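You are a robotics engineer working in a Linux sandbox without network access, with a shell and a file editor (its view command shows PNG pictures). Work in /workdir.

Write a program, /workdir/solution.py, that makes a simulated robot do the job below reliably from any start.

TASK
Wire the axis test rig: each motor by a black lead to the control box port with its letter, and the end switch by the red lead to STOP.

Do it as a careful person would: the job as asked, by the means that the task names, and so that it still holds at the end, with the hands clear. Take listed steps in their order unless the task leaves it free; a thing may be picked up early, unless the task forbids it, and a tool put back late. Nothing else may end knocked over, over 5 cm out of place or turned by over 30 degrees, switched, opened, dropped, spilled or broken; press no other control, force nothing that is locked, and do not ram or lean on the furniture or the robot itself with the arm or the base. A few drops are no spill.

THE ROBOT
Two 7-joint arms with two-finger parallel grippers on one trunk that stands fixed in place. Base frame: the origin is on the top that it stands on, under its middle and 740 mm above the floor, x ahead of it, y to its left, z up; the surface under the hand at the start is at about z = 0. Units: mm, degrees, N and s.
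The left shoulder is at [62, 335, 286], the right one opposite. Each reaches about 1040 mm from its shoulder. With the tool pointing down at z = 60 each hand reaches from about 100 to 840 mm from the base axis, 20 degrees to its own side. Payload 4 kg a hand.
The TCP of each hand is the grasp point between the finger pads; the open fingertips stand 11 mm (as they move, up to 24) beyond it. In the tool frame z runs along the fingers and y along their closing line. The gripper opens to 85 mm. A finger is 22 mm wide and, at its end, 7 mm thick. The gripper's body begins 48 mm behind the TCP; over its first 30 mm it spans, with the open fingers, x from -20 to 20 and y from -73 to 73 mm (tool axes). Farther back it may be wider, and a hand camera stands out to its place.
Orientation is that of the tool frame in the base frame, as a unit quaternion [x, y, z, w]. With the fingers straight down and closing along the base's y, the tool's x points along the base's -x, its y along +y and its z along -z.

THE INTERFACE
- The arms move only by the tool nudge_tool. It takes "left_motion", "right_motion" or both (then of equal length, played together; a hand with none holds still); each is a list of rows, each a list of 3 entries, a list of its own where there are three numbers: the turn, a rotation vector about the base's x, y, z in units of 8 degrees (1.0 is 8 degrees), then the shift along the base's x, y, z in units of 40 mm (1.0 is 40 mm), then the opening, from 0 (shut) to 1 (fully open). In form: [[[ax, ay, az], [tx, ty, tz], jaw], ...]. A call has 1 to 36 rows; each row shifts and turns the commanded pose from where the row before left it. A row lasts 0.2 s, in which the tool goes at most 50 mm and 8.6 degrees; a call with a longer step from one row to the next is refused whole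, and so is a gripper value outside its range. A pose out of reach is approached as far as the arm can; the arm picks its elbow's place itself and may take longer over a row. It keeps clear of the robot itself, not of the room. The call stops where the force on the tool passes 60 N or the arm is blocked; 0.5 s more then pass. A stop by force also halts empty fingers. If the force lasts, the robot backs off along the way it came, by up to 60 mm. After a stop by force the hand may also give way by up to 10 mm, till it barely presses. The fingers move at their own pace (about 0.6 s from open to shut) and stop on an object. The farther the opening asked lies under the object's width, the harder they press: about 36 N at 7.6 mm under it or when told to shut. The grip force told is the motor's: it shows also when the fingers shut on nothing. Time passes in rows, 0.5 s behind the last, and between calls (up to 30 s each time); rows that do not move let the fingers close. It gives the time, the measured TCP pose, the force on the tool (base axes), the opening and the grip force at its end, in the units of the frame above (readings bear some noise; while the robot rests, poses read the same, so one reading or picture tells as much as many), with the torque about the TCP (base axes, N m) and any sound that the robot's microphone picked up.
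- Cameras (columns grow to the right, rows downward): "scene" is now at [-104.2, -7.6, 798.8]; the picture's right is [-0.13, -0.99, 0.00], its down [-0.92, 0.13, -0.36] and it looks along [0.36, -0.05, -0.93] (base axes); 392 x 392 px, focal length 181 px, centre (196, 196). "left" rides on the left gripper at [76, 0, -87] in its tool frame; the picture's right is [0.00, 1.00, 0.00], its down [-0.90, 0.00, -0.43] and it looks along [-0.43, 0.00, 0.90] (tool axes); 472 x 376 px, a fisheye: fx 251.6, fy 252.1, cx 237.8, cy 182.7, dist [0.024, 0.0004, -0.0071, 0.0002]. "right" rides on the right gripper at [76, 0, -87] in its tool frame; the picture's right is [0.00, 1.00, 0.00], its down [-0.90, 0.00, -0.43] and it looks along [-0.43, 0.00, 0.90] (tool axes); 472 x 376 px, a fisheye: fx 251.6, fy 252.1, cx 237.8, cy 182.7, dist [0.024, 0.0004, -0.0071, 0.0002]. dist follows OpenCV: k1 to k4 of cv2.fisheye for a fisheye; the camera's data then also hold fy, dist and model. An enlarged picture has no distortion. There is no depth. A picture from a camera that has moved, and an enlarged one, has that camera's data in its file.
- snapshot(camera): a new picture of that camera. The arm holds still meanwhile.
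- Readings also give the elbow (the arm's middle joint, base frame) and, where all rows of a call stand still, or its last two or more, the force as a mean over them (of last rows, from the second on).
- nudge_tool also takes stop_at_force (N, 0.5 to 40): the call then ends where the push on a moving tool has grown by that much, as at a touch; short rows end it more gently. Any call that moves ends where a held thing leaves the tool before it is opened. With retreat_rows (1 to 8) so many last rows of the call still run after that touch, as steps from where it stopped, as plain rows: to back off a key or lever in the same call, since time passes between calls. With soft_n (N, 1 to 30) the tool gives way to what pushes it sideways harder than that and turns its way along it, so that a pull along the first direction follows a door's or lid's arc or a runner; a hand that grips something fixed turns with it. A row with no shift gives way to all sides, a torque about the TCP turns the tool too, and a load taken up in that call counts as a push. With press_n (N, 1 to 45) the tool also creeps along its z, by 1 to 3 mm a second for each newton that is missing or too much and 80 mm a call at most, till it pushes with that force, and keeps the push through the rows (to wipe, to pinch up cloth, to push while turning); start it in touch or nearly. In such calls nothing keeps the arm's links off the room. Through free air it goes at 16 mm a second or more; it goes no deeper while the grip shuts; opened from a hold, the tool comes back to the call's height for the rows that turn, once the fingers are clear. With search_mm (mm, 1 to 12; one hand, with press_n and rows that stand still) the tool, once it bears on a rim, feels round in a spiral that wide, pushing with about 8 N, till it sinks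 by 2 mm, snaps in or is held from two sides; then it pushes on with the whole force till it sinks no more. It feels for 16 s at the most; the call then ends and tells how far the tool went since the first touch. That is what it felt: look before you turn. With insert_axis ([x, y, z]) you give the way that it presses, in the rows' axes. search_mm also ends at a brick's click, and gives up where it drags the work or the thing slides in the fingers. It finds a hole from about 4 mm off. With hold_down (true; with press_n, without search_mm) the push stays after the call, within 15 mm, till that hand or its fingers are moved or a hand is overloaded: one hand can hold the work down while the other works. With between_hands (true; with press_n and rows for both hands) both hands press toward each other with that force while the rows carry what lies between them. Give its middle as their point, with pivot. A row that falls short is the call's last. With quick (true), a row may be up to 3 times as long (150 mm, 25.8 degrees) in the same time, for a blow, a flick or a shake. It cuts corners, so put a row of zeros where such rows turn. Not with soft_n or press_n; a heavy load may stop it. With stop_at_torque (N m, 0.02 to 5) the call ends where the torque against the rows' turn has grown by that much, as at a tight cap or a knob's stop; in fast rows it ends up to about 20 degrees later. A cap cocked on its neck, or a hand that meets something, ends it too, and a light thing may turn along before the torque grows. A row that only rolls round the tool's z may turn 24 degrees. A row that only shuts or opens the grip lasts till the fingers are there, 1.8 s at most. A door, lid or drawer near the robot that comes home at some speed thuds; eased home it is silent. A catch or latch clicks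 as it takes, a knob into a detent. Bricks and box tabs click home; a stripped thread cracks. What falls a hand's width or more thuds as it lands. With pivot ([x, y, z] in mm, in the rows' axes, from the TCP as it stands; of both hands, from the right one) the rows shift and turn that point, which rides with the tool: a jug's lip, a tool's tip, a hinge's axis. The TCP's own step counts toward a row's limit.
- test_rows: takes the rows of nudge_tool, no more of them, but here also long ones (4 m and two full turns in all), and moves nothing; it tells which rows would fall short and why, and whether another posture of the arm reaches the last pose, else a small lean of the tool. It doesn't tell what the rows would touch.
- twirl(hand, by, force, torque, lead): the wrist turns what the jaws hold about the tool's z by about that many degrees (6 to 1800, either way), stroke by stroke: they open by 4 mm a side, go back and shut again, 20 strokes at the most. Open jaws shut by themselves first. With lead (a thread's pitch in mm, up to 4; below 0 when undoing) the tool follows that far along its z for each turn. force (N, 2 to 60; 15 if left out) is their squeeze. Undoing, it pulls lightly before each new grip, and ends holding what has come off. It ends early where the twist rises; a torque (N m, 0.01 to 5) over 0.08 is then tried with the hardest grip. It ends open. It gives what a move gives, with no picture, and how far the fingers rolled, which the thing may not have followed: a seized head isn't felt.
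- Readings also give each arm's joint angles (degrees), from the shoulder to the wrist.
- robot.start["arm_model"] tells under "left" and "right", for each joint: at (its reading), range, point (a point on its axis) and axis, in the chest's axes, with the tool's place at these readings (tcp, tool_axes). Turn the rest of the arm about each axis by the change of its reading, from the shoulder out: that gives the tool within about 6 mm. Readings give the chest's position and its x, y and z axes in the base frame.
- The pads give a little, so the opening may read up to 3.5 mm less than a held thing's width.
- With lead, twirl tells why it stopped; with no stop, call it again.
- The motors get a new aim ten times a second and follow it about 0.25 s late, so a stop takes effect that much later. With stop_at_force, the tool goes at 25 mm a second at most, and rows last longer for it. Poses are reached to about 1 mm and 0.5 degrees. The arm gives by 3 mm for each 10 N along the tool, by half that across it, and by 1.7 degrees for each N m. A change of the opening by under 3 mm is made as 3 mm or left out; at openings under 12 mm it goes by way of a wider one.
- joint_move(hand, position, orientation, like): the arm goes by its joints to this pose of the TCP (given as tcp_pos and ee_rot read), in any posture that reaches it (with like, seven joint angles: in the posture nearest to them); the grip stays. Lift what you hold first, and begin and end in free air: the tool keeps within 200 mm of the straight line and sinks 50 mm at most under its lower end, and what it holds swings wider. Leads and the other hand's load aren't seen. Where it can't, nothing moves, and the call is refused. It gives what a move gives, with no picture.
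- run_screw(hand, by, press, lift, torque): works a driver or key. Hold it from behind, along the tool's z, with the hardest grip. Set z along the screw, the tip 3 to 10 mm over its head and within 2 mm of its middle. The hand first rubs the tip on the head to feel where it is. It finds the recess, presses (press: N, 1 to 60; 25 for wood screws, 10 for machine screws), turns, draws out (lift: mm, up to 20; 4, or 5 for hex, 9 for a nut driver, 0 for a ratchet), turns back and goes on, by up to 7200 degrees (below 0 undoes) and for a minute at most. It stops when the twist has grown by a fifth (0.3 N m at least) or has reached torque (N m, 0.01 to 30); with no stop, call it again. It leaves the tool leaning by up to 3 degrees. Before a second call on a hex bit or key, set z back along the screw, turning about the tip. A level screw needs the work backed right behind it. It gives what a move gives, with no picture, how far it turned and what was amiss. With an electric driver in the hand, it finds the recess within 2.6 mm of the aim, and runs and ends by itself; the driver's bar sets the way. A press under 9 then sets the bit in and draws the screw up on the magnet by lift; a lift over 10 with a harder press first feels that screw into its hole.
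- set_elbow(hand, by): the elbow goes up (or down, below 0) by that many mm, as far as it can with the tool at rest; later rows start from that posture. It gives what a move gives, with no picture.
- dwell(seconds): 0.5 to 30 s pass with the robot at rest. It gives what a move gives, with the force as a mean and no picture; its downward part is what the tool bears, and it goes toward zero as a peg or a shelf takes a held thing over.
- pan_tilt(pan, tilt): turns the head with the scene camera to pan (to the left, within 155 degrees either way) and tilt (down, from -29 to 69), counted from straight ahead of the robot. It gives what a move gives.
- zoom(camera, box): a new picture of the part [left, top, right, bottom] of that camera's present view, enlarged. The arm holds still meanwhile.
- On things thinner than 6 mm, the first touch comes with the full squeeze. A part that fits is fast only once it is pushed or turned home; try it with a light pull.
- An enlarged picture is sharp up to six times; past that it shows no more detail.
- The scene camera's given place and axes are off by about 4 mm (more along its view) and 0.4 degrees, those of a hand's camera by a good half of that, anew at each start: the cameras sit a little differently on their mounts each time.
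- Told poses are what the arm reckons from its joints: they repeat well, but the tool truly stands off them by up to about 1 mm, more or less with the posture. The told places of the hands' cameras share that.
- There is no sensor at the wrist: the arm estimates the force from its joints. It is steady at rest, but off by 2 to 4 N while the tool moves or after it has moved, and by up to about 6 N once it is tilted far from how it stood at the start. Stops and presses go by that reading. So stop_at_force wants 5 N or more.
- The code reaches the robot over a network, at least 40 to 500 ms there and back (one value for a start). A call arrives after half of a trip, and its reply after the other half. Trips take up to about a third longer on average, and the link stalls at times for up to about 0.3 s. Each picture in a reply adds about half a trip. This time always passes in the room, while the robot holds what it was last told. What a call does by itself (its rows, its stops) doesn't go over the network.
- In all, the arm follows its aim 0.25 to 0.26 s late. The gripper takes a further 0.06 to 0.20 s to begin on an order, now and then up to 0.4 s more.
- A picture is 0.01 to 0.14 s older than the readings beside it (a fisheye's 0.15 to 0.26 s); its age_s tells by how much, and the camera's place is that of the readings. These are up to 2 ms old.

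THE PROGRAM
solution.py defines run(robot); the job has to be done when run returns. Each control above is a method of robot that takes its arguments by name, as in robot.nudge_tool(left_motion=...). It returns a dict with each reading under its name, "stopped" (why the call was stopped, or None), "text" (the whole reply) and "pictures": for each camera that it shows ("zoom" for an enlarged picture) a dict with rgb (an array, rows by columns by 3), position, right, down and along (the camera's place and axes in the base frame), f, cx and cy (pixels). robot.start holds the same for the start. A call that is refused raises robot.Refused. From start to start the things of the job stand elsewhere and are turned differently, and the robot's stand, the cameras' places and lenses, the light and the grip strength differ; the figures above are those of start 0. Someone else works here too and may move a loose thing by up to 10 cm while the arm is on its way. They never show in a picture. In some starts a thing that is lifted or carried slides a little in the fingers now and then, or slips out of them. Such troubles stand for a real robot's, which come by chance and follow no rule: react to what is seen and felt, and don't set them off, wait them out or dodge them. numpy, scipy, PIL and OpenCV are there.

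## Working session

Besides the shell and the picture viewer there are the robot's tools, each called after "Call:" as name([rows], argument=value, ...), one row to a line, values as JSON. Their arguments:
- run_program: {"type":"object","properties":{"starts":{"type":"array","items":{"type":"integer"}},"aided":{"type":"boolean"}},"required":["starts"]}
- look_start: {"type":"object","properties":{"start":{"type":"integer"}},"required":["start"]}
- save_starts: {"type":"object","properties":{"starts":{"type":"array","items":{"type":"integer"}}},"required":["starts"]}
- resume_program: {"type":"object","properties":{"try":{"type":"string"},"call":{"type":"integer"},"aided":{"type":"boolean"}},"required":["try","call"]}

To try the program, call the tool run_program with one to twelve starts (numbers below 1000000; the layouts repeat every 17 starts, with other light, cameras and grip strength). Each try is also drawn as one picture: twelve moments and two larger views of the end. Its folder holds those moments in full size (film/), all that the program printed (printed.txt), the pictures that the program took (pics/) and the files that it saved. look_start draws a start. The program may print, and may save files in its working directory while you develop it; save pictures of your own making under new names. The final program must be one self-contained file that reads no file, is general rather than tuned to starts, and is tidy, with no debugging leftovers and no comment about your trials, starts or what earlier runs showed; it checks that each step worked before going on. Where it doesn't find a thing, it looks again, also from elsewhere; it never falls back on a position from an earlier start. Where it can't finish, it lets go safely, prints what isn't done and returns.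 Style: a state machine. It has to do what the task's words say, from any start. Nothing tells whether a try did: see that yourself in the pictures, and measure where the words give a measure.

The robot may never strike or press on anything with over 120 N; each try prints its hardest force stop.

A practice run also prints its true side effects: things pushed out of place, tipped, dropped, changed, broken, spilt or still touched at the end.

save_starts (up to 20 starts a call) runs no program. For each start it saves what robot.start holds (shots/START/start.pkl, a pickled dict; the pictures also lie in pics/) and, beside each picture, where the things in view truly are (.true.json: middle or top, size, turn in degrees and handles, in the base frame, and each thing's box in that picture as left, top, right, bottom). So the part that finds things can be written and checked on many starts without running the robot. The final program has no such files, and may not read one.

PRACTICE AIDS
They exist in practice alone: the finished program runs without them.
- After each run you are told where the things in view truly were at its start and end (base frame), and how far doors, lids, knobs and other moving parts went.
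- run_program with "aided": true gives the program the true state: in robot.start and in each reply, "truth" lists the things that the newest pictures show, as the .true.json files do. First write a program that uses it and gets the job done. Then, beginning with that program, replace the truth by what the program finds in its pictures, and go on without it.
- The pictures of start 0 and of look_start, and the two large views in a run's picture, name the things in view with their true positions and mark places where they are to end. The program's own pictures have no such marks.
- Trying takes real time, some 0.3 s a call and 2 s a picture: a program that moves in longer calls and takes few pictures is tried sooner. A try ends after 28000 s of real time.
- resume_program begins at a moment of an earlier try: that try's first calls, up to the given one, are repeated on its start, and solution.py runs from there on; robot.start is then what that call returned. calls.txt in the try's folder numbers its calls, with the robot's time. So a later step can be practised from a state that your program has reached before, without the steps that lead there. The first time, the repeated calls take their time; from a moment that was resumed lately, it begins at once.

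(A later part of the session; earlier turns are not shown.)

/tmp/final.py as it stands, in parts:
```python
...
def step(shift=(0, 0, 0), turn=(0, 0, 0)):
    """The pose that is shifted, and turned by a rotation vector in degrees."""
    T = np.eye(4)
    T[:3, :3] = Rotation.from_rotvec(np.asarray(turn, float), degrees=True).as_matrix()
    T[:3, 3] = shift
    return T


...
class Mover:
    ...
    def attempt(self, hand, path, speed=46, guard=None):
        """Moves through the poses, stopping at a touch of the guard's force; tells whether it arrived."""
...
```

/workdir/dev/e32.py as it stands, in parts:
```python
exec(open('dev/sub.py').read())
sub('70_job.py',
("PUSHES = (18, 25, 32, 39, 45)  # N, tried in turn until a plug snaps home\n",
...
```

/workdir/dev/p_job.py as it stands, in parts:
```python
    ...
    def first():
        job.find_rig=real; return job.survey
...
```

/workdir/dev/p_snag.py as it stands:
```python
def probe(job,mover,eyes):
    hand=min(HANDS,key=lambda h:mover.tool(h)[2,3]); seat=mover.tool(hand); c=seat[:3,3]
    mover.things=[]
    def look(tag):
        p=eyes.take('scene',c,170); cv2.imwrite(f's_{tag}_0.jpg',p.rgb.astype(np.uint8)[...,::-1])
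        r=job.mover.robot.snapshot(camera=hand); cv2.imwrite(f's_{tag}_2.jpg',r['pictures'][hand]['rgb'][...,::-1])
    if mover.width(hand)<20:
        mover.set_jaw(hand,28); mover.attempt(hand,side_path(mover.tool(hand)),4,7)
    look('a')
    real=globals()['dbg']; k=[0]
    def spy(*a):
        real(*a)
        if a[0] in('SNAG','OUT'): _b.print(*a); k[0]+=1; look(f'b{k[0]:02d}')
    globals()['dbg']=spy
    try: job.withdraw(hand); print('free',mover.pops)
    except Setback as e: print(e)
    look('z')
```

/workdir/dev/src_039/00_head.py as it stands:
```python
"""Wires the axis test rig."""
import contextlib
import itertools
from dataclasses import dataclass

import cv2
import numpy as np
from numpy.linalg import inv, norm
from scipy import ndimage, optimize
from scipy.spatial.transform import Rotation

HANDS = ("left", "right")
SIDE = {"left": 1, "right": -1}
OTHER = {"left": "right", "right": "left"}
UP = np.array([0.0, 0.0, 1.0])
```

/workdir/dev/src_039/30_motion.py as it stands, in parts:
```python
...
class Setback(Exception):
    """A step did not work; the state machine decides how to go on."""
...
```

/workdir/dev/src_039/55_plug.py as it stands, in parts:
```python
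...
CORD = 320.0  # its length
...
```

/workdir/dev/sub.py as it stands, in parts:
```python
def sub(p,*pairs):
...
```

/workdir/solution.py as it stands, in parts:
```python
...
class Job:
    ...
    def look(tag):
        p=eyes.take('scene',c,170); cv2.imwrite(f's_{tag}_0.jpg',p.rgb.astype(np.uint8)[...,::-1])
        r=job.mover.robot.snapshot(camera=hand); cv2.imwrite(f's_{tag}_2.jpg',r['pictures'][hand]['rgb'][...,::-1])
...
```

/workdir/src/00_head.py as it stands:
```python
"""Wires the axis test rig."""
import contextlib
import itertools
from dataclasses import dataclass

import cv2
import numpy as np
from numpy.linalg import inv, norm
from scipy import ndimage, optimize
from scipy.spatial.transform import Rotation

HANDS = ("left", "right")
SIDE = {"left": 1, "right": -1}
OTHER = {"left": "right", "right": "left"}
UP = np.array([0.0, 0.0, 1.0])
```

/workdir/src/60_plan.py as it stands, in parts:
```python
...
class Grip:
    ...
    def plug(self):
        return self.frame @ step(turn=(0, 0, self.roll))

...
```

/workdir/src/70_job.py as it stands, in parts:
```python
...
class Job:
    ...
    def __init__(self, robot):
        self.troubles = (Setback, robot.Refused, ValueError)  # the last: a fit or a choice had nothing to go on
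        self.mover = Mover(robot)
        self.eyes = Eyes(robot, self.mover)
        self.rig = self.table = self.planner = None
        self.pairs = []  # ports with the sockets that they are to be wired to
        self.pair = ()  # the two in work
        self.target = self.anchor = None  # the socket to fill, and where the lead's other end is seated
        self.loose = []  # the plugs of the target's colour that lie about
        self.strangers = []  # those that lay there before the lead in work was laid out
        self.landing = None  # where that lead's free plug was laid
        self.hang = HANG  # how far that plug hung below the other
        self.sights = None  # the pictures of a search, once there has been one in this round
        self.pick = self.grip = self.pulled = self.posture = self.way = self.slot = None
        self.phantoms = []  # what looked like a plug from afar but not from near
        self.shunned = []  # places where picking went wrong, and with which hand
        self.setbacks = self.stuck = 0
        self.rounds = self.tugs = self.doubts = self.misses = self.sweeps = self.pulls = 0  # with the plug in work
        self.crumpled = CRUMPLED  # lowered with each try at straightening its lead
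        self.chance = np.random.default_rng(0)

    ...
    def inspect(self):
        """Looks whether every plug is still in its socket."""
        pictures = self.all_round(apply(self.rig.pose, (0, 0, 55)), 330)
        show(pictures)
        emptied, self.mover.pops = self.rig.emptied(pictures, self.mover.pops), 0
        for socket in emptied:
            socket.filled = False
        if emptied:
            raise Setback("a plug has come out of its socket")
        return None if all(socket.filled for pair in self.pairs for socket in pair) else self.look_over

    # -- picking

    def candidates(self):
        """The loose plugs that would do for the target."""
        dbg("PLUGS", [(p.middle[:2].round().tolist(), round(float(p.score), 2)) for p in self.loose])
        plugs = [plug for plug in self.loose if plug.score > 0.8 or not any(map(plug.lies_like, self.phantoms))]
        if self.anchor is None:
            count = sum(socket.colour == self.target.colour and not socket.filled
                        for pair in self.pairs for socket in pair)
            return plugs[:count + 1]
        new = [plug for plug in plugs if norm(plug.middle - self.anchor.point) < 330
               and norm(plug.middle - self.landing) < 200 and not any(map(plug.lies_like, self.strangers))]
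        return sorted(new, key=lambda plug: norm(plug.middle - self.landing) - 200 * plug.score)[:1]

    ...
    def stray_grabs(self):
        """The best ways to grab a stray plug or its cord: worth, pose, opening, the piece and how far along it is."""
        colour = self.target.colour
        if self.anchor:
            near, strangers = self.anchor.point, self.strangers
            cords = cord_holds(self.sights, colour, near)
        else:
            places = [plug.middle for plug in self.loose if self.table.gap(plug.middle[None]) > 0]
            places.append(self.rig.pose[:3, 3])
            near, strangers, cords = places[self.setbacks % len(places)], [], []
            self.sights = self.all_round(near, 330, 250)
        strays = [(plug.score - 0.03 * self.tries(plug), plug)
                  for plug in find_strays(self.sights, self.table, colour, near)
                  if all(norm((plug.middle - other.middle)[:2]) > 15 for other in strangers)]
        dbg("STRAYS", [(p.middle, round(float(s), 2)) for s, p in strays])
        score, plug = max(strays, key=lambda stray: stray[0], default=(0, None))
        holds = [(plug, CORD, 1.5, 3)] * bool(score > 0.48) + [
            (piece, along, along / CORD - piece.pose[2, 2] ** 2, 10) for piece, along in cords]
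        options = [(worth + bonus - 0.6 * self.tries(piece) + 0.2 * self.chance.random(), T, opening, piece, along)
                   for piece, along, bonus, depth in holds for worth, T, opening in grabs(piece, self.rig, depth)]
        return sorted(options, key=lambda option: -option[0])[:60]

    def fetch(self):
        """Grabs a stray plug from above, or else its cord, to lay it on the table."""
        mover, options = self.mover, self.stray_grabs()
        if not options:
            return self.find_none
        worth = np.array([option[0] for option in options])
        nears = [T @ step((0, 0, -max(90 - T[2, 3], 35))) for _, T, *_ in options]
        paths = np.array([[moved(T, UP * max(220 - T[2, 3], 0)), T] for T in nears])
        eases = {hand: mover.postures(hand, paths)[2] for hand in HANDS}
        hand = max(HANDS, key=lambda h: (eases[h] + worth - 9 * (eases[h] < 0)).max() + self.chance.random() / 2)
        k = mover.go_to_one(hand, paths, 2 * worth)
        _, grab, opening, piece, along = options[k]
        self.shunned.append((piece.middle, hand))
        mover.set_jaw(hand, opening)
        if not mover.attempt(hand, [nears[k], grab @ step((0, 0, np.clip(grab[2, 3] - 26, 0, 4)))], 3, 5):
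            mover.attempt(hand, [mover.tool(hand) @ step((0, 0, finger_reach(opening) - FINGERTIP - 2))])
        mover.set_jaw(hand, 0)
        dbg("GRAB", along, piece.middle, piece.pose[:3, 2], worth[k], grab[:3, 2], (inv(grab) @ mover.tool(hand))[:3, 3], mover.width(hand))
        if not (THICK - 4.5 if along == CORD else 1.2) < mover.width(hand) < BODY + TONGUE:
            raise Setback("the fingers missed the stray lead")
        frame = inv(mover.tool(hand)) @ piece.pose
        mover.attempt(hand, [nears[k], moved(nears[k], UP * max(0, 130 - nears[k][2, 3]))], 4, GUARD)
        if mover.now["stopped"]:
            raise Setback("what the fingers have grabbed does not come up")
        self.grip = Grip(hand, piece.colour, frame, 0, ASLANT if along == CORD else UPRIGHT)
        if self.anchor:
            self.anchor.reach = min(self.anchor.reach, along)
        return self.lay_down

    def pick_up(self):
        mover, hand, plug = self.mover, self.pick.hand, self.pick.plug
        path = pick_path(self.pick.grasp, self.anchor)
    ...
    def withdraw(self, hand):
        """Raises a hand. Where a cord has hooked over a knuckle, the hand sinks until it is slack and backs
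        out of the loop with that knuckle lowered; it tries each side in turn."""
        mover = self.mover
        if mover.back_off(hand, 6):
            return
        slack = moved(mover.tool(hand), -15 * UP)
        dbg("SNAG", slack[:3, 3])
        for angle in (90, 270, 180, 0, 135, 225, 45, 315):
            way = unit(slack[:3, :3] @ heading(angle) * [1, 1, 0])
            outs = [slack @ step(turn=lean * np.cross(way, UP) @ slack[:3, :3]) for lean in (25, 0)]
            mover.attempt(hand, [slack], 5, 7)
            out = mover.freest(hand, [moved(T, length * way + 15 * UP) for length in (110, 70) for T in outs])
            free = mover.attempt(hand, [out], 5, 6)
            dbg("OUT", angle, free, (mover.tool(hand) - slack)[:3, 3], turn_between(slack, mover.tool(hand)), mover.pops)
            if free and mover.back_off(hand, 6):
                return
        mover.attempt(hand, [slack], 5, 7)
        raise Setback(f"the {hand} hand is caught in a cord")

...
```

```bash
cd /workdir; for r in runs/021_* runs/028_* runs/034_* runs/036_*; do awk -v r=$(basename $r) '/^STATE/{s=$2} /^TARGET/{t=$2" "$3" "$4} /^  #.*pop/{print r,$1,s,substr(t,1,16),$4,$5}' $r/debug.txt; done | cut -c1-120; echo; cat runs/03[469]_*/printed.txt | sed 's/(stopped.*//; s/[0-9.]* mm/N mm/; s/left\|right/H/' | sort | uniq -c | sort -rn | grep -v cpu | head -40
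```

```text
021_start0 #885 lay_down [-36. -29. 49.9] {'stop_at_force': 6}
021_start0 #1014 lay_down [-36. -29. 49.9] {'stop_at_force': 6}
021_start0 #1137 unplug [-36. -29. 49.9] t2297.4 p[370.7,
021_start12 #1182 lay_down [108. -19. 67.9] {'stop_at_force': 6}
021_start12 #1308 lay_down [108. -19. 67.9] {'stop_at_force': 6}
021_start12 #1316 lay_down [108. -19. 67.9] {'stop_at_force': 6}

     27 All leads are wired.
     19 lay_down: the H arm did not arrive 
     14 fetch: the fingers missed the stray plug
     12 pick_up: the fingers came down on something
     11 pick_up: the fingers closed to N mm, not on the plug alone
     11 lay_down: there is no place that the H arm can get to
     11 hand_over: the plug is not to be made out in the fingers
     10 fetch: the fingers missed the stray lead
      9 measure: there is no plug where one was seen
      9 insert: the plug does not go in
      8 pick_up: the H arm did not arrive 
      8 measure: the plug's outline is unclear
      8 find_none: no white plug is to be had
      5 trail: there is no place that the H arm can get to
      5 hand_over: the plug has slid too far in the fingers
      4 carry: the arm can't take the plug to the socket
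      3 pinch: the H arm has no posture for this
      3 pick_up: the arm can't get down to the plug
      3 hand_over: the plug slipped out of the fingers
      3 fetch: what the fingers have grabbed does not come up
      3 fetch: the H arm has no posture for this
      2 pick_up: no way for the H arm: it found no way there; nothing moved
      2 inspect: a plug has come out of its socket
      2 hand_over: the fingers closed to N mm, not on the plug alone
      2 carry: the H arm did not arrive 
      2 Not done: 4 plugs are not in their sockets.
      2 Not done: 3 plugs are not in their sockets.
      1 release: the H hand is caught in a cord
      1 regrip: the plug does not go in
      1 recover: the H hand is caught in a cord
      1 present: the hands can't meet
      1 pinch: the H arm did not arrive 
      1 pick_up: the plug has been moved
      1 no way for the H arm: it found no way there; nothing moved
      1 measure: the plug lies awkwardly for this hand
      1 insert: the H arm did not arrive (out of reach)
      1 hand_over: the H arm did not arrive (out of reach)
      1 find_none: no red plug is to be had
      1 aim_plug: the plug is not to be made out in the fingers
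      1 Not done: 5 plugs are not in their sockets.
```

```bash
cd /workdir && python - <<'EOF'
exec(open('dev/sub.py').read())
sub('70_job.py',
('''        self.landing = None  # where that lead's free plug was laid
''','''        self.landing = None  # where that lead's free plug was laid
        self.muddle = 0  # while two leads are half plugged in: tries left at finding the right plug by its cord
'''),
('''        if emptied:
            raise Setback("a plug has come out of its socket")
''','''        if emptied:
            halves = [port for port, part in self.pairs if port.filled != part.filled and port.colour == "white"]
            self.muddle = 5 * (len(halves) > 1)
            raise Setback("a plug has come out of its socket")
'''),
('''        new = [plug for plug in plugs if norm(plug.middle - self.anchor.point) < 330
''','''        new = [plug for plug in plugs if not self.muddle and norm(plug.middle - self.anchor.point) < 330
'''),
('''        holds = [(plug, CORD, 1.5, 3)] * bool(score > 0.48) + [''','''        holds = [(plug, CORD, 1.5, 3)] * bool(score > 0.48 and not self.muddle) + ['''),
('''        mover, options = self.mover, self.stray_grabs()
        if not options:
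''','''        mover, options, muddled = self.mover, self.stray_grabs(), self.muddle > 0
        self.muddle -= muddled
        if not options:
'''),
('''            self.anchor.reach = min(self.anchor.reach, along)
        return self.lay_down
''','''            self.anchor.reach = min(self.anchor.reach, along)
        if muddled:
            self.strangers, self.muddle = self.loose, 0
        return self.lay_down
'''))
EOF
grep -n "#42[0-5] " runs/028_start19/debug.txt | cut -c1-200; sed -n 420,424p runs/028_start19/calls.txt; dev/probe.sh 028_start19 dev/p_snag.py && python -c "import solution" && rm -f debug.txt
```

```text
560:  #420 nudge l  t855.8 p[336.1, -267.6, 100.7] F[1.9, -0.2, 3.9] w16.1 q[67, 59, 5, 49, -4, 73, 47] 
562:  #421 nudge l  t856.8 p[335.6, -267.3, 99.1] F[0.4, -0.3, 0.6] w28.1 q[67, 59, 4, 48, -4, 73, 47] 
563:  #422 nudge l {'stop_at_force': 7} t860.3 p[326.6, -305.2, 120.5] F[2.9, 1.3, -0.1] w27.6 q[68, 64, 4, 32, -4, 84, 44] ['stopped in row 15 (left hand): the force on the tool changed by as muc']
564:  #423 test left every row is in reach
565:  #424 nudge l {'stop_at_force': 6} t862.3 p[327.2, -298.2, 141.0] F[2.6, 0.0, -2.1] w27.6 q[68, 63, 4, 32, -4, 86, 44] ['stopped in row 7 (left hand): the force on the tool changed by as much']
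567:  #425 nudge l  t863.5 p[327.1, -297.5, 111.1] F[0.6, -0.7, 0.7] w28.1 q[68, 64, 4, 36, -4, 81, 44] 
420 855.8 s nudge_tool
421 856.8 s nudge_tool
422 860.3 s nudge_tool
423 860.4 s test_rows
424 862.3 s nudge_tool
```

Call:
resume_program(try="028_start19", call=422)

```text
start 19: the program ran to its end; ended at 890 s after 30 calls; force stops 0; side effects: none; picture: runs/044_start19/film.png
truly, at the start (base frame, mm): black motor lead middle [78.0, -122.0, 21.0]; motor plug middle [77.0, -150.0, 6.0], turned 103.0 degrees; motor plug middle [38.0, -160.0, 6.0], turned -45.0 degrees; black motor lead middle [-61.0, -150.0, 6.0]; motor plug middle [-47.0, -248.0, 6.0], turned -115.0 degrees; black motor lead middle [360.0, 83.0, 4.0]; motor plug middle [273.0, 127.0, 6.0], turned 97.0 degrees; motor plug middle [297.0, 158.0, 6.0], turned 103.0 degrees; red switch lead middle [178.0, -135.0, 13.0]; switch plug middle [187.0, -223.0, 6.0], turned -26.0 degrees; switch plug middle [146.0, -221.0, 6.0], turned -168.0 degrees; axis test rig middle [356.0, -159.0, 34.0], turned 70.0 degrees; yellow towel middle [253.0, -606.0, 19.0], its own corners [[196.0, -553.0, 1.0], [156.0, -627.0, 1.0], [375.0, -639.0, 1.0], [322.0, -476.0, 1.0]], 27% lying open
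truly, at the end (base frame, mm): black motor lead middle [315.0, -221.0, 120.0]; motor plug middle [337.0, -268.0, 80.0], turned 70.0 degrees; motor plug middle [282.0, -164.0, 67.0], turned 69.0 degrees; black motor lead middle [-61.0, -150.0, 6.0]; motor plug middle [-47.0, -248.0, 6.0], turned -115.0 degrees; black motor lead middle [352.0, -170.0, 116.0]; motor plug middle [302.0, -108.0, 67.0], turned 69.0 degrees; motor plug middle [385.0, -131.0, 79.0], turned -108.0 degrees; red switch lead middle [178.0, -135.0, 13.0]; switch plug middle [187.0, -223.0, 6.0], turned -26.0 degrees; switch plug middle [146.0, -221.0, 6.0], turned -168.0 degrees; axis test rig middle [356.0, -159.0, 34.0], turned 70.0 degrees; yellow towel middle [253.0, -606.0, 19.0], its own corners [[196.0, -553.0, 1.0], [156.0, -627.0, 1.0], [375.0, -639.0, 1.0], [322.0, -476.0, 1.0]], 27% lying open; blue fuse middle [272.0, -766.0, 16.0], turned 90.0 degrees; memory stick middle [232.0, -766.0, 28.0], turned 90.0 degrees
SNAG [ 326.8 -298.3  126.9]
OUT 90 False [-25.3  10.9   3. ] [2.6 6.9 0.1] 0
OUT 270 False [ 29.4 -11.5   1.9] [-2.5 -7.2 -0.3] 0
OUT 180 True [ 37.2 104.4  15.2] [23.2 -8.4  0.2] 0
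free 0
cpu 0.2 calls 30 MB 105
```

```bash
cd /workdir && python - <<'EOF'
exec(open('dev/sub.py').read())
sub('70_job.py',
('''        mover.attempt(hand, [slack], 5, 7)
        raise Setback(f"the {hand} hand is caught in a cord")
''','''        mover.attempt(hand, [slack, slack @ step(turn=(0, 0, self.chance.choice((-90, 90))))], 5, 6)
        raise Setback(f"the {hand} hand is caught in a cord")
'''))
sub('00_head.py',
('''"""Wires the axis test rig."""
''','''"""Wires the axis test rig: each motor by a black lead to the port with its letter, the end switch by the red
lead to STOP.

The state machine is the class Job at the end of the file. Its plain course is

    find_rig, then for each plug:
        survey > choose > measure > pick_up > present > hand_over > carry > aim_plug > insert > release
    and at last inspect.

One hand picks a plug up and gives it to the other, which holds it from behind and presses it home. A lead
goes into its port first. If it is crumpled, it is pulled straight beforehand (size_up, trail, pinch, pull).
A step that does not work raises Setback; recover then frees the hands, and the work goes on from a new look.
"""
'''))
EOF
python dev/final.py solution.py && python dev/lint.py solution.py && python -c "import solution" && rm -rf dev/src_045 && cp -r src dev/src_045 && cp solution.py dev/solution_045.py && diff dev/solution_039.py solution.py
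```

```text
2334 lines
attrs never read set()
attrs unknown set()
1c1,13
< """Wires the axis test rig."""
---
> """Wires the axis test rig: each motor by a black lead to the port with its letter, the end switch by the red
> lead to STOP.
> 
> The state machine is the class Job at the end of the file. Its plain course is
> 
>     find_rig, then for each plug:
>         survey > choose > measure > pick_up > present > hand_over > carry > aim_plug > insert > release
>     and at last inspect.
> 
> One hand picks a plug up and gives it to the other, which holds it from behind and presses it home. A lead
> goes into its port first. If it is crumpled, it is pulled straight beforehand (size_up, trail, pinch, pull).
> A step that does not work raises Setback; recover then frees the hands, and the work goes on from a new look.
> """
1261c1273
<     """Below 0 where the cord would wind round a finger, and far below where it would be pulled."""
---
>     """Below 0 where the cord would wind round the fingers, and far below where it would be pulled."""
1268c1280
<     winding = np.abs(np.degrees(np.arctan2(local[..., 1], 25 + behind)))
---
>     winding = np.abs(np.degrees(np.unwrap(np.arctan2(local[..., 1], behind))))
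1660a1673
>         self.muddle = 0  # while two leads are half plugged in: tries left at finding the right plug by its cord
1793a1807,1808
>             halves = [port for port, part in self.pairs if port.filled != part.filled and port.colour == "white"]
>             self.muddle = 5 * (len(halves) > 1)
1806c1821
<         new = [plug for plug in plugs if norm(plug.middle - self.anchor.point) < 330
---
>         new = [plug for plug in plugs if not self.muddle and norm(plug.middle - self.anchor.point) < 330
1897c1912
<         holds = [(plug, CORD, 1.5, 3)] * bool(score > 0.48) + [
---
>         holds = [(plug, CORD, 1.5, 3)] * bool(score > 0.48 and not self.muddle) + [
1905c1920,1921
<         mover, options = self.mover, self.stray_grabs()
---
>         mover, options, muddled = self.mover, self.stray_grabs(), self.muddle > 0
>         self.muddle -= muddled
1928a1945,1946
>         if muddled:
>             self.strangers, self.muddle = self.loose, 0
2265c2283,2284
<         """Raises a hand; where a cord holds it back, it yields, sinks a little and turns out of the loop."""
---
>         """Raises a hand. Where a cord has hooked over a knuckle, the hand sinks until it is slack and backs
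>         out of the loop with that knuckle lowered; it tries each side in turn."""
2267,2268c2286,2295
<         for turn, lean in ((80, 0), (0, 35), (-140, 0), (0, -35), (140, 0), (80, 0)):
<             if mover.back_off(hand, 6):
---
>         if mover.back_off(hand, 6):
>             return
>         slack = moved(mover.tool(hand), -15 * UP)
>         for angle in (90, 270, 180, 0, 135, 225, 45, 315):
>             way = unit(slack[:3, :3] @ heading(angle) * [1, 1, 0])
>             outs = [slack @ step(turn=lean * np.cross(way, UP) @ slack[:3, :3]) for lean in (25, 0)]
>             mover.attempt(hand, [slack], 5, 7)
>             out = mover.freest(hand, [moved(T, length * way + 15 * UP) for length in (110, 70) for T in outs])
>             free = mover.attempt(hand, [out], 5, 6)
>             if free and mover.back_off(hand, 6):
2270,2275c2297
<             pull = mover.force(hand) * [1, 1, 0]
<             mover.attempt(hand, [moved(mover.tool(hand), np.clip(6 * pull, -20, 20) - 30 * UP)], 5, 7)
<             side = 1 if self.anchor is None else -np.sign(apply(inv(mover.tool(hand)), self.anchor.point)[1])
<             mover.attempt(hand, [mover.tool(hand) @ step(turn=(side * lean, 0, side * turn))], 10, 7)
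<             ahead = -25 if pull @ mover.tool(hand)[:3, 0] < -2 else 40
<             mover.attempt(hand, [mover.tool(hand) @ step((ahead, 0, 0))], 10, 7)
---
>         mover.attempt(hand, [slack, slack @ step(turn=(0, 0, self.chance.choice((-90, 90))))], 5, 6)
```

```bash
cd /workdir && wc -l solution.py && cmp solution.py dev/solution_045.py && python dev/lint.py solution.py; ls runs | tail -5
```

```text
2334 solution.py
attrs never read set()
attrs unknown set()
039_start214
041_start212
042_start212
043_start212
044_start19
```

Call:
run_program(starts=[221,222,223,224,225,226])

```text
start 221: the program ran to its end; ended at 2158 s after 1010 calls; force stops 0; side effects: none; picture: runs/045_start221/film.png
truly, at the start (base frame, mm): black motor lead middle [63.0, -110.0, 11.0]; motor plug middle [75.0, -208.0, 6.0], turned -15.0 degrees; motor plug middle [35.0, -203.0, 6.0], turned 79.0 degrees; black motor lead middle [5.0, -199.0, 14.0]; motor plug middle [-12.0, -295.0, 6.0], turned 2.0 degrees; motor plug middle [-49.0, -279.0, 6.0], turned -73.0 degrees; black motor lead middle [419.0, 231.0, 6.0]; motor plug middle [342.0, 173.0, 6.0], turned 161.0 degrees; motor plug middle [323.0, 209.0, 6.0], turned 161.0 degrees; red switch lead middle [178.0, -171.0, 13.0]; switch plug middle [164.0, -193.0, 6.0], turned 71.0 degrees; switch plug middle [126.0, -181.0, 6.0], turned 27.0 degrees; axis test rig middle [354.0, -158.0, 34.0], turned 101.0 degrees
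truly, at the end (base frame, mm): black motor lead middle [342.0, -166.0, 87.0]; motor plug middle [305.0, -259.0, 67.0], turned -77.0 degrees; motor plug middle [351.0, -49.0, 79.0], turned 103.0 degrees; black motor lead middle [320.0, -277.0, 86.0]; motor plug middle [392.0, -261.0, 79.0], turned -81.0 degrees; motor plug middle [293.0, -201.0, 67.0], turned -80.0 degrees; black motor lead middle [340.0, -153.0, 85.0]; motor plug middle [281.0, -142.0, 67.0], turned 100.0 degrees; motor plug middle [366.0, -119.0, 79.0], turned 101.0 degrees; red switch lead middle [339.0, -113.0, 74.0]; switch plug middle [388.0, -188.0, 61.0], turned -79.0 degrees; switch plug middle [270.0, -83.0, 67.0], turned 99.0 degrees; folded orange t-shirt middle [401.0, 613.0, 31.0], turned 91.0 degrees; folded orange t-shirt middle [395.0, 606.0, 10.0], turned 89.0 degrees; orange t-shirt middle [256.0, 393.0, 30.0], its own corners (two of the hem, then the upper outer ends) [[235.0, 316.0, 2.0], [284.0, 382.0, 5.0], [341.0, 381.0, 1.0], [166.0, 338.0, 1.0]], the middle of its top edge [280.0, 491.0, 9.0], 18% lying open; yellow towel middle [253.0, -606.0, 19.0], its own corners [[196.0, -553.0, 1.0], [156.0, -627.0, 1.0], [375.0, -639.0, 1.0], [322.0, -476.0, 1.0]], 27% lying open
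trail: no way for the left arm: it found no way there; nothing moved
hand_over: the plug is not to be made out in the fingers
present: the hands can't meet
All leads are wired.

start 222: the program ran to its end; ended at 2472 s after 1129 calls; force stops 0; side effects: none; picture: runs/045_start222/film.png
truly, at the start (base frame, mm): black motor lead middle [49.0, 176.0, 17.0]; motor plug middle [77.0, 83.0, 6.0], turned -123.0 degrees; motor plug middle [38.0, 86.0, 6.0], turned 117.0 degrees; black motor lead middle [-31.0, 189.0, 17.0]; motor plug middle [-9.0, 95.0, 6.0], turned 10.0 degrees; black motor lead middle [475.0, 512.0, 5.0]; motor plug middle [385.0, 477.0, 6.0], turned 145.0 degrees; motor plug middle [377.0, 515.0, 6.0], turned 149.0 degrees; red switch lead middle [173.0, 21.0, 11.0]; switch plug middle [156.0, -6.0, 6.0], turned 68.0 degrees; switch plug middle [118.0, 8.0, 6.0], turned 57.0 degrees; orange t-shirt middle [256.0, 693.0, 30.0], its own corners (two of the hem, then the upper outer ends) [[235.0, 616.0, 2.0], [284.0, 682.0, 5.0], [341.0, 681.0, 1.0], [166.0, 638.0, 1.0]], the middle of its top edge [280.0, 791.0, 9.0], 18% lying open; axis test rig middle [364.0, 182.0, 34.0], turned 112.0 degrees; folded orange t-shirt middle [401.0, 913.0, 31.0], turned 91.0 degrees; folded orange t-shirt middle [395.0, 906.0, 10.0], turned 89.0 degrees
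truly, at the end (base frame, mm): black motor lead middle [393.0, 161.0, 99.0]; motor plug middle [313.0, 129.0, 67.0], turned -67.0 degrees; motor plug middle [422.0, 88.0, 79.0], turned 112.0 degrees; black motor lead middle [352.0, 164.0, 92.0]; motor plug middle [341.0, 289.0, 79.0], turned -67.0 degrees; motor plug middle [335.0, 74.0, 67.0], turned -66.0 degrees; black motor lead middle [333.0, 265.0, 114.0]; motor plug middle [366.0, 223.0, 81.0], turned 112.0 degrees; motor plug middle [291.0, 185.0, 67.0], turned -68.0 degrees; red switch lead middle [334.0, 183.0, 93.0]; switch plug middle [268.0, 241.0, 67.0], turned -67.0 degrees; switch plug middle [404.0, 159.0, 61.0], turned -68.0 degrees; red fuse middle [272.0, -518.0, 16.0], turned 90.0 degrees; blue fuse middle [272.0, -466.0, 16.0], turned 90.0 degrees; memory stick middle [232.0, -466.0, 28.0], turned 90.0 degrees; grey relay middle [232.0, -518.0, 23.0], turned 90.0 degrees
carry: the left arm did not arrive (stopped in row 17 (left hand): the force on the tool changed by as much as was asked; the commanded pose now lies on the row's line, as far along as the tool got)
pinch: the right arm has no posture for this
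All leads are wired.

start 223: the program ran to its end; ended at 2146 s after 1027 calls; force stops 0; side effects: none; picture: runs/045_start223/film.png
truly, at the start (base frame, mm): black motor lead middle [78.0, -122.0, 21.0]; motor plug middle [77.0, -150.0, 6.0], turned 103.0 degrees; motor plug middle [38.0, -160.0, 6.0], turned -45.0 degrees; black motor lead middle [-61.0, -150.0, 6.0]; motor plug middle [-10.0, -233.0, 6.0], turned -116.0 degrees; black motor lead middle [360.0, 83.0, 4.0]; motor plug middle [273.0, 127.0, 6.0], turned 97.0 degrees; motor plug middle [297.0, 158.0, 6.0], turned 103.0 degrees; red switch lead middle [178.0, -135.0, 13.0]; switch plug middle [187.0, -223.0, 6.0], turned -26.0 degrees; switch plug middle [146.0, -221.0, 6.0], turned -168.0 degrees; axis test rig middle [356.0, -159.0, 34.0], turned 70.0 degrees; yellow towel middle [253.0, -606.0, 19.0], its own corners [[196.0, -553.0, 1.0], [156.0, -627.0, 1.0], [375.0, -639.0, 1.0], [322.0, -476.0, 1.0]], 27% lying open
truly, at the end (base frame, mm): black motor lead middle [319.0, -212.0, 98.0]; motor plug middle [336.0, -267.0, 79.0], turned 70.0 degrees; motor plug middle [282.0, -164.0, 67.0], turned 69.0 degrees; black motor lead middle [306.0, -123.0, 103.0]; motor plug middle [410.0, -63.0, 79.0], turned -108.0 degrees; motor plug middle [262.0, -220.0, 67.0], turned 72.0 degrees; black motor lead middle [351.0, -167.0, 84.0]; motor plug middle [303.0, -108.0, 67.0], turned 69.0 degrees; motor plug middle [385.0, -131.0, 79.0], turned -109.0 degrees; red switch lead middle [383.0, -107.0, 118.0]; switch plug middle [370.0, -202.0, 61.0], turned -110.0 degrees; switch plug middle [323.0, -51.0, 67.0], turned 69.0 degrees; folded orange t-shirt middle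 [401.0, 613.0, 31.0], turned 91.0 degrees; folded orange t-shirt middle [395.0, 606.0, 10.0], turned 89.0 degrees; orange t-shirt middle [256.0, 393.0, 30.0], its own corners (two of the hem, then the upper outer ends) [[235.0, 316.0, 2.0], [284.0, 382.0, 5.0], [341.0, 381.0, 1.0], [166.0, 338.0, 1.0]], the middle of its top edge [280.0, 491.0, 9.0], 18% lying open; yellow towel middle [253.0, -606.0, 19.0], its own corners [[196.0, -553.0, 1.0], [156.0, -627.0, 1.0], [375.0, -639.0, 1.0], [322.0, -476.0, 1.0]], 27% lying open
measure: there is no plug where one was seen
hand_over: the plug has slid too far in the fingers
All leads are wired.

start 224: the program ran to its end; ended at 2498 s after 1236 calls; force stops 0; side effects: none; picture: runs/045_start224/film.png
truly, at the start (base frame, mm): black motor lead middle [466.0, -12.0, 5.0]; motor plug middle [424.0, 77.0, 6.0], turned 172.0 degrees; motor plug middle [463.0, 85.0, 6.0], turned 143.0 degrees; black motor lead middle [503.0, 7.0, 11.0]; motor plug middle [504.0, 106.0, 6.0], turned 124.0 degrees; motor plug middle [542.0, 95.0, 6.0], turned 117.0 degrees; black motor lead middle [6.0, -234.0, 5.0]; motor plug middle [84.0, -201.0, 6.0], turned 80.0 degrees; motor plug middle [101.0, -237.0, 6.0], turned 6.0 degrees; red switch lead middle [347.0, 47.0, 16.0]; switch plug middle [344.0, 131.0, 6.0], turned 177.0 degrees; switch plug middle [384.0, 127.0, 6.0], turned -5.0 degrees; axis test rig middle [196.0, 37.0, 34.0], turned -85.0 degrees
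truly, at the end (base frame, mm): black motor lead middle [193.0, 61.0, 99.0]; motor plug middle [268.0, 13.0, 67.0], turned -87.0 degrees; motor plug middle [183.0, 1.0, 79.0], turned 95.0 degrees; black motor lead middle [239.0, 154.0, 138.0]; motor plug middle [262.0, 73.0, 67.0], turned -84.0 degrees; motor plug middle [172.0, 144.0, 80.0], turned -85.0 degrees; black motor lead middle [196.0, 24.0, 95.0]; motor plug middle [257.0, 132.0, 67.0], turned 94.0 degrees; motor plug middle [189.0, -72.0, 79.0], turned 93.0 degrees; red switch lead middle [242.0, 8.0, 84.0]; switch plug middle [167.0, 71.0, 61.0], turned 97.0 degrees; switch plug middle [272.0, -47.0, 67.0], turned -85.0 degrees; orange t-shirt middle [245.0, -493.0, 30.0], its own corners (two of the hem, then the upper outer ends) [[266.0, -416.0, 2.0], [216.0, -482.0, 5.0], [159.0, -481.0, 1.0], [334.0, -438.0, 1.0]], the middle of its top edge [220.0, -591.0, 9.0], 18% lying open; yellow towel middle [247.0, 506.0, 19.0], its own corners [[304.0, 453.0, 1.0], [344.0, 527.0, 1.0], [125.0, 539.0, 1.0], [177.0, 376.0, 1.0]], 27% lying open; orange terminal plug middle [312.0, 666.0, 18.0], turned -90.0 degrees; memory stick middle [268.0, 666.0, 28.0], turned -90.0 degrees
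carry: the arm can't take the plug to the socket
present: the hands can't meet
release: the left hand is caught in a cord
inspect: a plug has come out of its socket
All leads are wired.

start 225: the program ran to its end; ended at 1791 s after 857 calls; force stops 0; side effects: none; picture: runs/045_start225/film.png
truly, at the start (base frame, mm): black motor lead middle [435.0, 142.0, 8.0]; motor plug middle [416.0, 237.0, 6.0], turned 46.0 degrees; motor plug middle [456.0, 237.0, 6.0], turned 23.0 degrees; black motor lead middle [518.0, 123.0, 5.0]; motor plug middle [512.0, 220.0, 6.0], turned 37.0 degrees; motor plug middle [552.0, 215.0, 6.0], turned 41.0 degrees; black motor lead middle [-4.0, -225.0, 10.0]; motor plug middle [79.0, -215.0, 6.0], turned 67.0 degrees; motor plug middle [87.0, -255.0, 6.0], turned -13.0 degrees; red switch lead middle [403.0, 58.0, 9.0]; switch plug middle [355.0, 144.0, 6.0], turned -173.0 degrees; switch plug middle [394.0, 155.0, 6.0], turned 110.0 degrees; orange t-shirt middle [245.0, -443.0, 30.0], its own corners (two of the hem, then the upper outer ends) [[266.0, -366.0, 2.0], [216.0, -432.0, 5.0], [159.0, -431.0, 1.0], [334.0, -388.0, 1.0]], the middle of its top edge [220.0, -541.0, 9.0], 18% lying open
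truly, at the end (base frame, mm): black motor lead middle [188.0, 49.0, 96.0]; motor plug middle [167.0, 114.0, 79.0], turned 89.0 degrees; motor plug middle [249.0, 32.0, 67.0], turned -92.0 degrees; black motor lead middle [205.0, 12.0, 98.0]; motor plug middle [160.0, -30.0, 79.0], turned 87.0 degrees; motor plug middle [246.0, -27.0, 67.0], turned -94.0 degrees; black motor lead middle [210.0, -8.0, 115.0]; motor plug middle [252.0, 92.0, 67.0], turned -92.0 degrees; motor plug middle [157.0, -101.0, 79.0], turned -94.0 degrees; red switch lead middle [202.0, -29.0, 149.0]; switch plug middle [154.0, 43.0, 61.0], turned 88.0 degrees; switch plug middle [244.0, -87.0, 67.0], turned -93.0 degrees; orange t-shirt middle [245.0, -443.0, 30.0], its own corners (two of the hem, then the upper outer ends) [[266.0, -366.0, 2.0], [216.0, -432.0, 5.0], [159.0, -431.0, 1.0], [334.0, -388.0, 1.0]], the middle of its top edge [220.0, -541.0, 9.0], 18% lying open; yellow towel middle [247.0, 556.0, 19.0], its own corners [[304.0, 503.0, 1.0], [344.0, 577.0, 1.0], [125.0, 589.0, 1.0], [177.0, 426.0, 1.0]], 27% lying open; orange terminal plug middle [312.0, 716.0, 18.0], turned -90.0 degrees; memory stick middle [268.0, 716.0, 28.0], turned -90.0 degrees
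pick_up: the left arm did not arrive (stopped in row 5 (left hand): the held thing left the tool; the commanded pose is now the measured one)
All leads are wired.

start 226: the program ran to its end; ended at 1612 s after 703 calls; force stops 0; side effects: none; picture: runs/045_start226/film.png
truly, at the start (base frame, mm): black motor lead middle [437.0, 81.0, 12.0]; motor plug middle [420.0, 176.0, 6.0], turned 41.0 degrees; motor plug middle [460.0, 176.0, 6.0], turned 15.0 degrees; black motor lead middle [577.0, 97.0, 16.0]; motor plug middle [512.0, 170.0, 6.0], turned -142.0 degrees; motor plug middle [548.0, 188.0, 6.0], turned 150.0 degrees; black motor lead middle [20.0, -217.0, 7.0]; motor plug middle [97.0, -171.0, 6.0], turned 86.0 degrees; motor plug middle [115.0, -208.0, 6.0], turned 1.0 degrees; red switch lead middle [396.0, 142.0, 4.0]; switch plug middle [347.0, 227.0, 6.0], turned -167.0 degrees; switch plug middle [385.0, 240.0, 6.0], turned 178.0 degrees; axis test rig middle [189.0, 51.0, 34.0], turned -80.0 degrees; orange t-shirt middle [245.0, -493.0, 30.0], its own corners (two of the hem, then the upper outer ends) [[266.0, -416.0, 2.0], [216.0, -482.0, 5.0], [159.0, -481.0, 1.0], [334.0, -438.0, 1.0]], the middle of its top edge [220.0, -591.0, 9.0], 18% lying open
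truly, at the end (base frame, mm): black motor lead middle [220.0, 31.0, 105.0]; motor plug middle [191.0, -59.0, 79.0], turned -81.0 degrees; motor plug middle [240.0, 152.0, 67.0], turned -80.0 degrees; black motor lead middle [183.0, 91.0, 103.0]; motor plug middle [152.0, 154.0, 79.0], turned 99.0 degrees; motor plug middle [251.0, 93.0, 67.0], turned -81.0 degrees; black motor lead middle [191.0, 33.0, 79.0]; motor plug middle [179.0, 12.0, 79.0], turned -80.0 degrees; motor plug middle [261.0, 34.0, 67.0], turned -81.0 degrees; red switch lead middle [214.0, 26.0, 137.0]; switch plug middle [155.0, 81.0, 61.0], turned 100.0 degrees; switch plug middle [273.0, -25.0, 67.0], turned -79.0 degrees; orange t-shirt middle [245.0, -493.0, 30.0], its own corners (two of the hem, then the upper outer ends) [[266.0, -416.0, 2.0], [216.0, -482.0, 5.0], [159.0, -481.0, 1.0], [334.0, -438.0, 1.0]], the middle of its top edge [220.0, -591.0, 9.0], 18% lying open; yellow towel middle [247.0, 506.0, 19.0], its own corners [[304.0, 453.0, 1.0], [344.0, 527.0, 1.0], [125.0, 539.0, 1.0], [177.0, 376.0, 1.0]], 27% lying open; orange terminal plug middle [312.0, 666.0, 18.0], turned -90.0 degrees; memory stick middle [268.0, 666.0, 28.0], turned -90.0 degrees
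All leads are wired.
```

```bash
cd /workdir && cat dev/verify39.py; cat dev/crop.py; cat dev/seq.py; ls runs/045_start222; cat runs/045_start222/printed.txt
```

```text
import numpy as np, json, glob, cv2
from PIL import Image
D={
204:((354,-158,101),[((304,-259,67),(351,-49,79)),((393,-260,79),(294,-200,67)),((282,-143,67),(365,-120,79)),((270,-83,67),(389,-187,61))]),
205:((364,182,112),[((312,128,67),(420,88,79)),((337,288,80),(335,74,67)),((365,223,79),(289,184,67)),((402,160,61),(267,240,67))]),
206:((356,-159,70),[((283,-164,67),(337,-266,79)),((410,-64,79),(262,-220,67)),((385,-131,79),(303,-108,67)),((370,-202,61),(323,-51,67))]),
207:((196,37,-85),[((268,14,67),(183,0,79)),((262,74,67),(169,144,79)),((191,-71,81),(256,132,67)),((166,71,61),(273,-46,67))]),
208:((180,6,-93),[((167,114,79),(248,32,67)),((161,-30,79),(246,-27,67)),((252,92,67),(157,-101,79)),((153,43,61),(244,-87,68))]),
209:((189,51,-80),[((179,12,79),(261,34,67)),((152,153,79),(250,93,67)),((192,-59,79),(240,151,67)),((157,80,62),(272,-25,67))]),
210:((185,72,-79),[((174,34,79),(257,55,67)),((235,173,67),(187,-37,79)),((147,175,79),(245,115,68)),((269,-4,67),(151,103,61))]),
211:((178,52,-83),[((249,31,67),(165,15,79)),((147,157,79),(241,91,67)),((234,150,67),(174,-57,79)),((146,85,61),(257,-28,67))]),
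213:((345,-158,119),[((413,-245,79),(300,-217,67)),((329,-269,67),(310,-55,79)),((272,-164,67),(345,-118,79)),((243,-112,67),(387,-177,61))]),
214:((172,19,-87),[((149,126,79),(237,54,68)),((156,-18,79),(241,-7,67)),((160,-90,79),(235,113,67)),((143,53,61),(245,-67,67))])}
tiles=[]
for s,((x,y,a),leads) in D.items():
    c,n=np.cos(np.radians(a)),np.sin(np.radians(a)); R=np.array([[c,-n,0],[n,c,0],[0,0,1]]); o=np.array([x,y,0])
    print(s,[sorted([tuple(((np.array(p)-o)@R).round().astype(int).tolist()) for p in l],key=lambda p:-p[1]) for l in leads])
    fs=sorted(glob.glob(f'runs/039_start{s}/pics/*_zoom.json'),key=lambda f:int(f.split('/')[-1].split('_')[0]))[:16]
    best=None
    for f in fs:
        j=json.load(open(f)); d=np.array(j['position'])-o-[0,0,50]; l=d@R
        w=-np.linalg.norm(l-[0,-130,200])
        if best is None or w>best[0]: best=(w,f,j)
    _,f,j=best; im=np.array(Image.open(f[:-4]+'png').convert('RGB'))
    rows=[]
    for (y0,y1,z) in ((85,25,56),(-65,-100,12)):
        X,Y=np.meshgrid(np.arange(-150,150,.6),np.arange(y0,y1,-.6)); P=np.stack([X,Y,0*X+z],-1)@R.T+o-j['position']
        u=j['f']*(P@j['right'])/(P@j['along'])+j['cx']; v=j['f']*(P@j['down'])/(P@j['along'])+j['cy']
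        rows.append(cv2.remap(im,np.float32(u),np.float32(v),cv2.INTER_CUBIC))
    t=np.concatenate(rows); cv2.putText(t,str(s),(2,16),0,.6,(255,255,0),2); tiles.append(t)
Image.fromarray(np.concatenate([np.concatenate(tiles[k:k+2],1) for k in range(0,10,2)])).save('dev/a.png')
# crop.py RUN x y z half first last : crops round a point from all zoom pictures of those calls
import numpy as np, json, glob, cv2, sys
from PIL import Image
run=sys.argv[1]; P=np.array(list(map(float,sys.argv[2:5]))); half=float(sys.argv[5]); lo,hi=map(int,sys.argv[6:8]); far=float(sys.argv[8]) if len(sys.argv)>8 else 500
S=int(sys.argv[9]) if len(sys.argv)>9 else 240
tiles=[]
for f in sorted(glob.glob(f'runs/{run}/pics/*_zoom.json'),key=lambda f:int(f.split('/')[-1].split('_')[0])):
    n=int(f.split('/')[-1].split('_')[0])
    if not lo<=n<=hi: continue
    j=json.load(open(f)); d=P-j['position']; z=d@j['along']
    if z<20 or np.linalg.norm(d)>far: continue
    im=np.array(Image.open(f[:-4]+'png').convert('RGB'))
    u=j['f']*(d@j['right'])/z+j['cx']; v=j['f']*(d@j['down'])/z+j['cy']
    if not(0<u<im.shape[1] and 0<v<im.shape[0]): continue
    s=S/2/(j['f']*half/z); M=np.array([[s,0,S/2-s*u],[0,s,S/2-s*v]])
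    t=cv2.warpAffine(im,M,(S,S),flags=cv2.INTER_CUBIC); cv2.putText(t,str(n),(2,14),0,.5,(255,255,0),1); tiles.append(t)
C=1250//S
print(len(tiles))
if len(tiles)>C*C: tiles=[tiles[k] for k in np.linspace(0,len(tiles)-1,C*C).round().astype(int)]
tiles+=[np.zeros((S,S,3),np.uint8)]*(-len(tiles)%C)
Image.fromarray(np.concatenate([np.concatenate(tiles[k:k+C],1) for k in range(0,len(tiles),C)])).save('dev/a.png')
# seq.py RUN lo hi : compact list of calls with the picture numbers
import sys,glob
run=sys.argv[1]; lo,hi=map(int,sys.argv[2:4])
pics=sorted(int(f.split('/')[-1].split('_')[0]) for f in glob.glob(f'runs/{run}/pics/*_zoom.json')); k=0; out=[]
for l in open(f'runs/{run}/calls.txt'):
    w=l.split(); n=int(w[0]); s={'nu':'n','te':'t','zo':'Z','dw':'d','jo':'J'}.get(w[3][:2],w[3])
    if s=='Z': s+=str(pics[k]); k+=1
    if lo<=n<=hi: out.append((f'[{n}@{float(w[1]):.0f}]' if n%20==0 else '')+s)
print(' '.join(out))
calls.txt
film
film.png
pics
printed.txt
solution.py
carry: the left arm did not arrive (stopped in row 17 (left hand): the force on the tool changed by as much as was asked; the commanded pose now lies on the row's line, as far along as the tool got)
pinch: the right arm has no posture for this
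All leads are wired.
```

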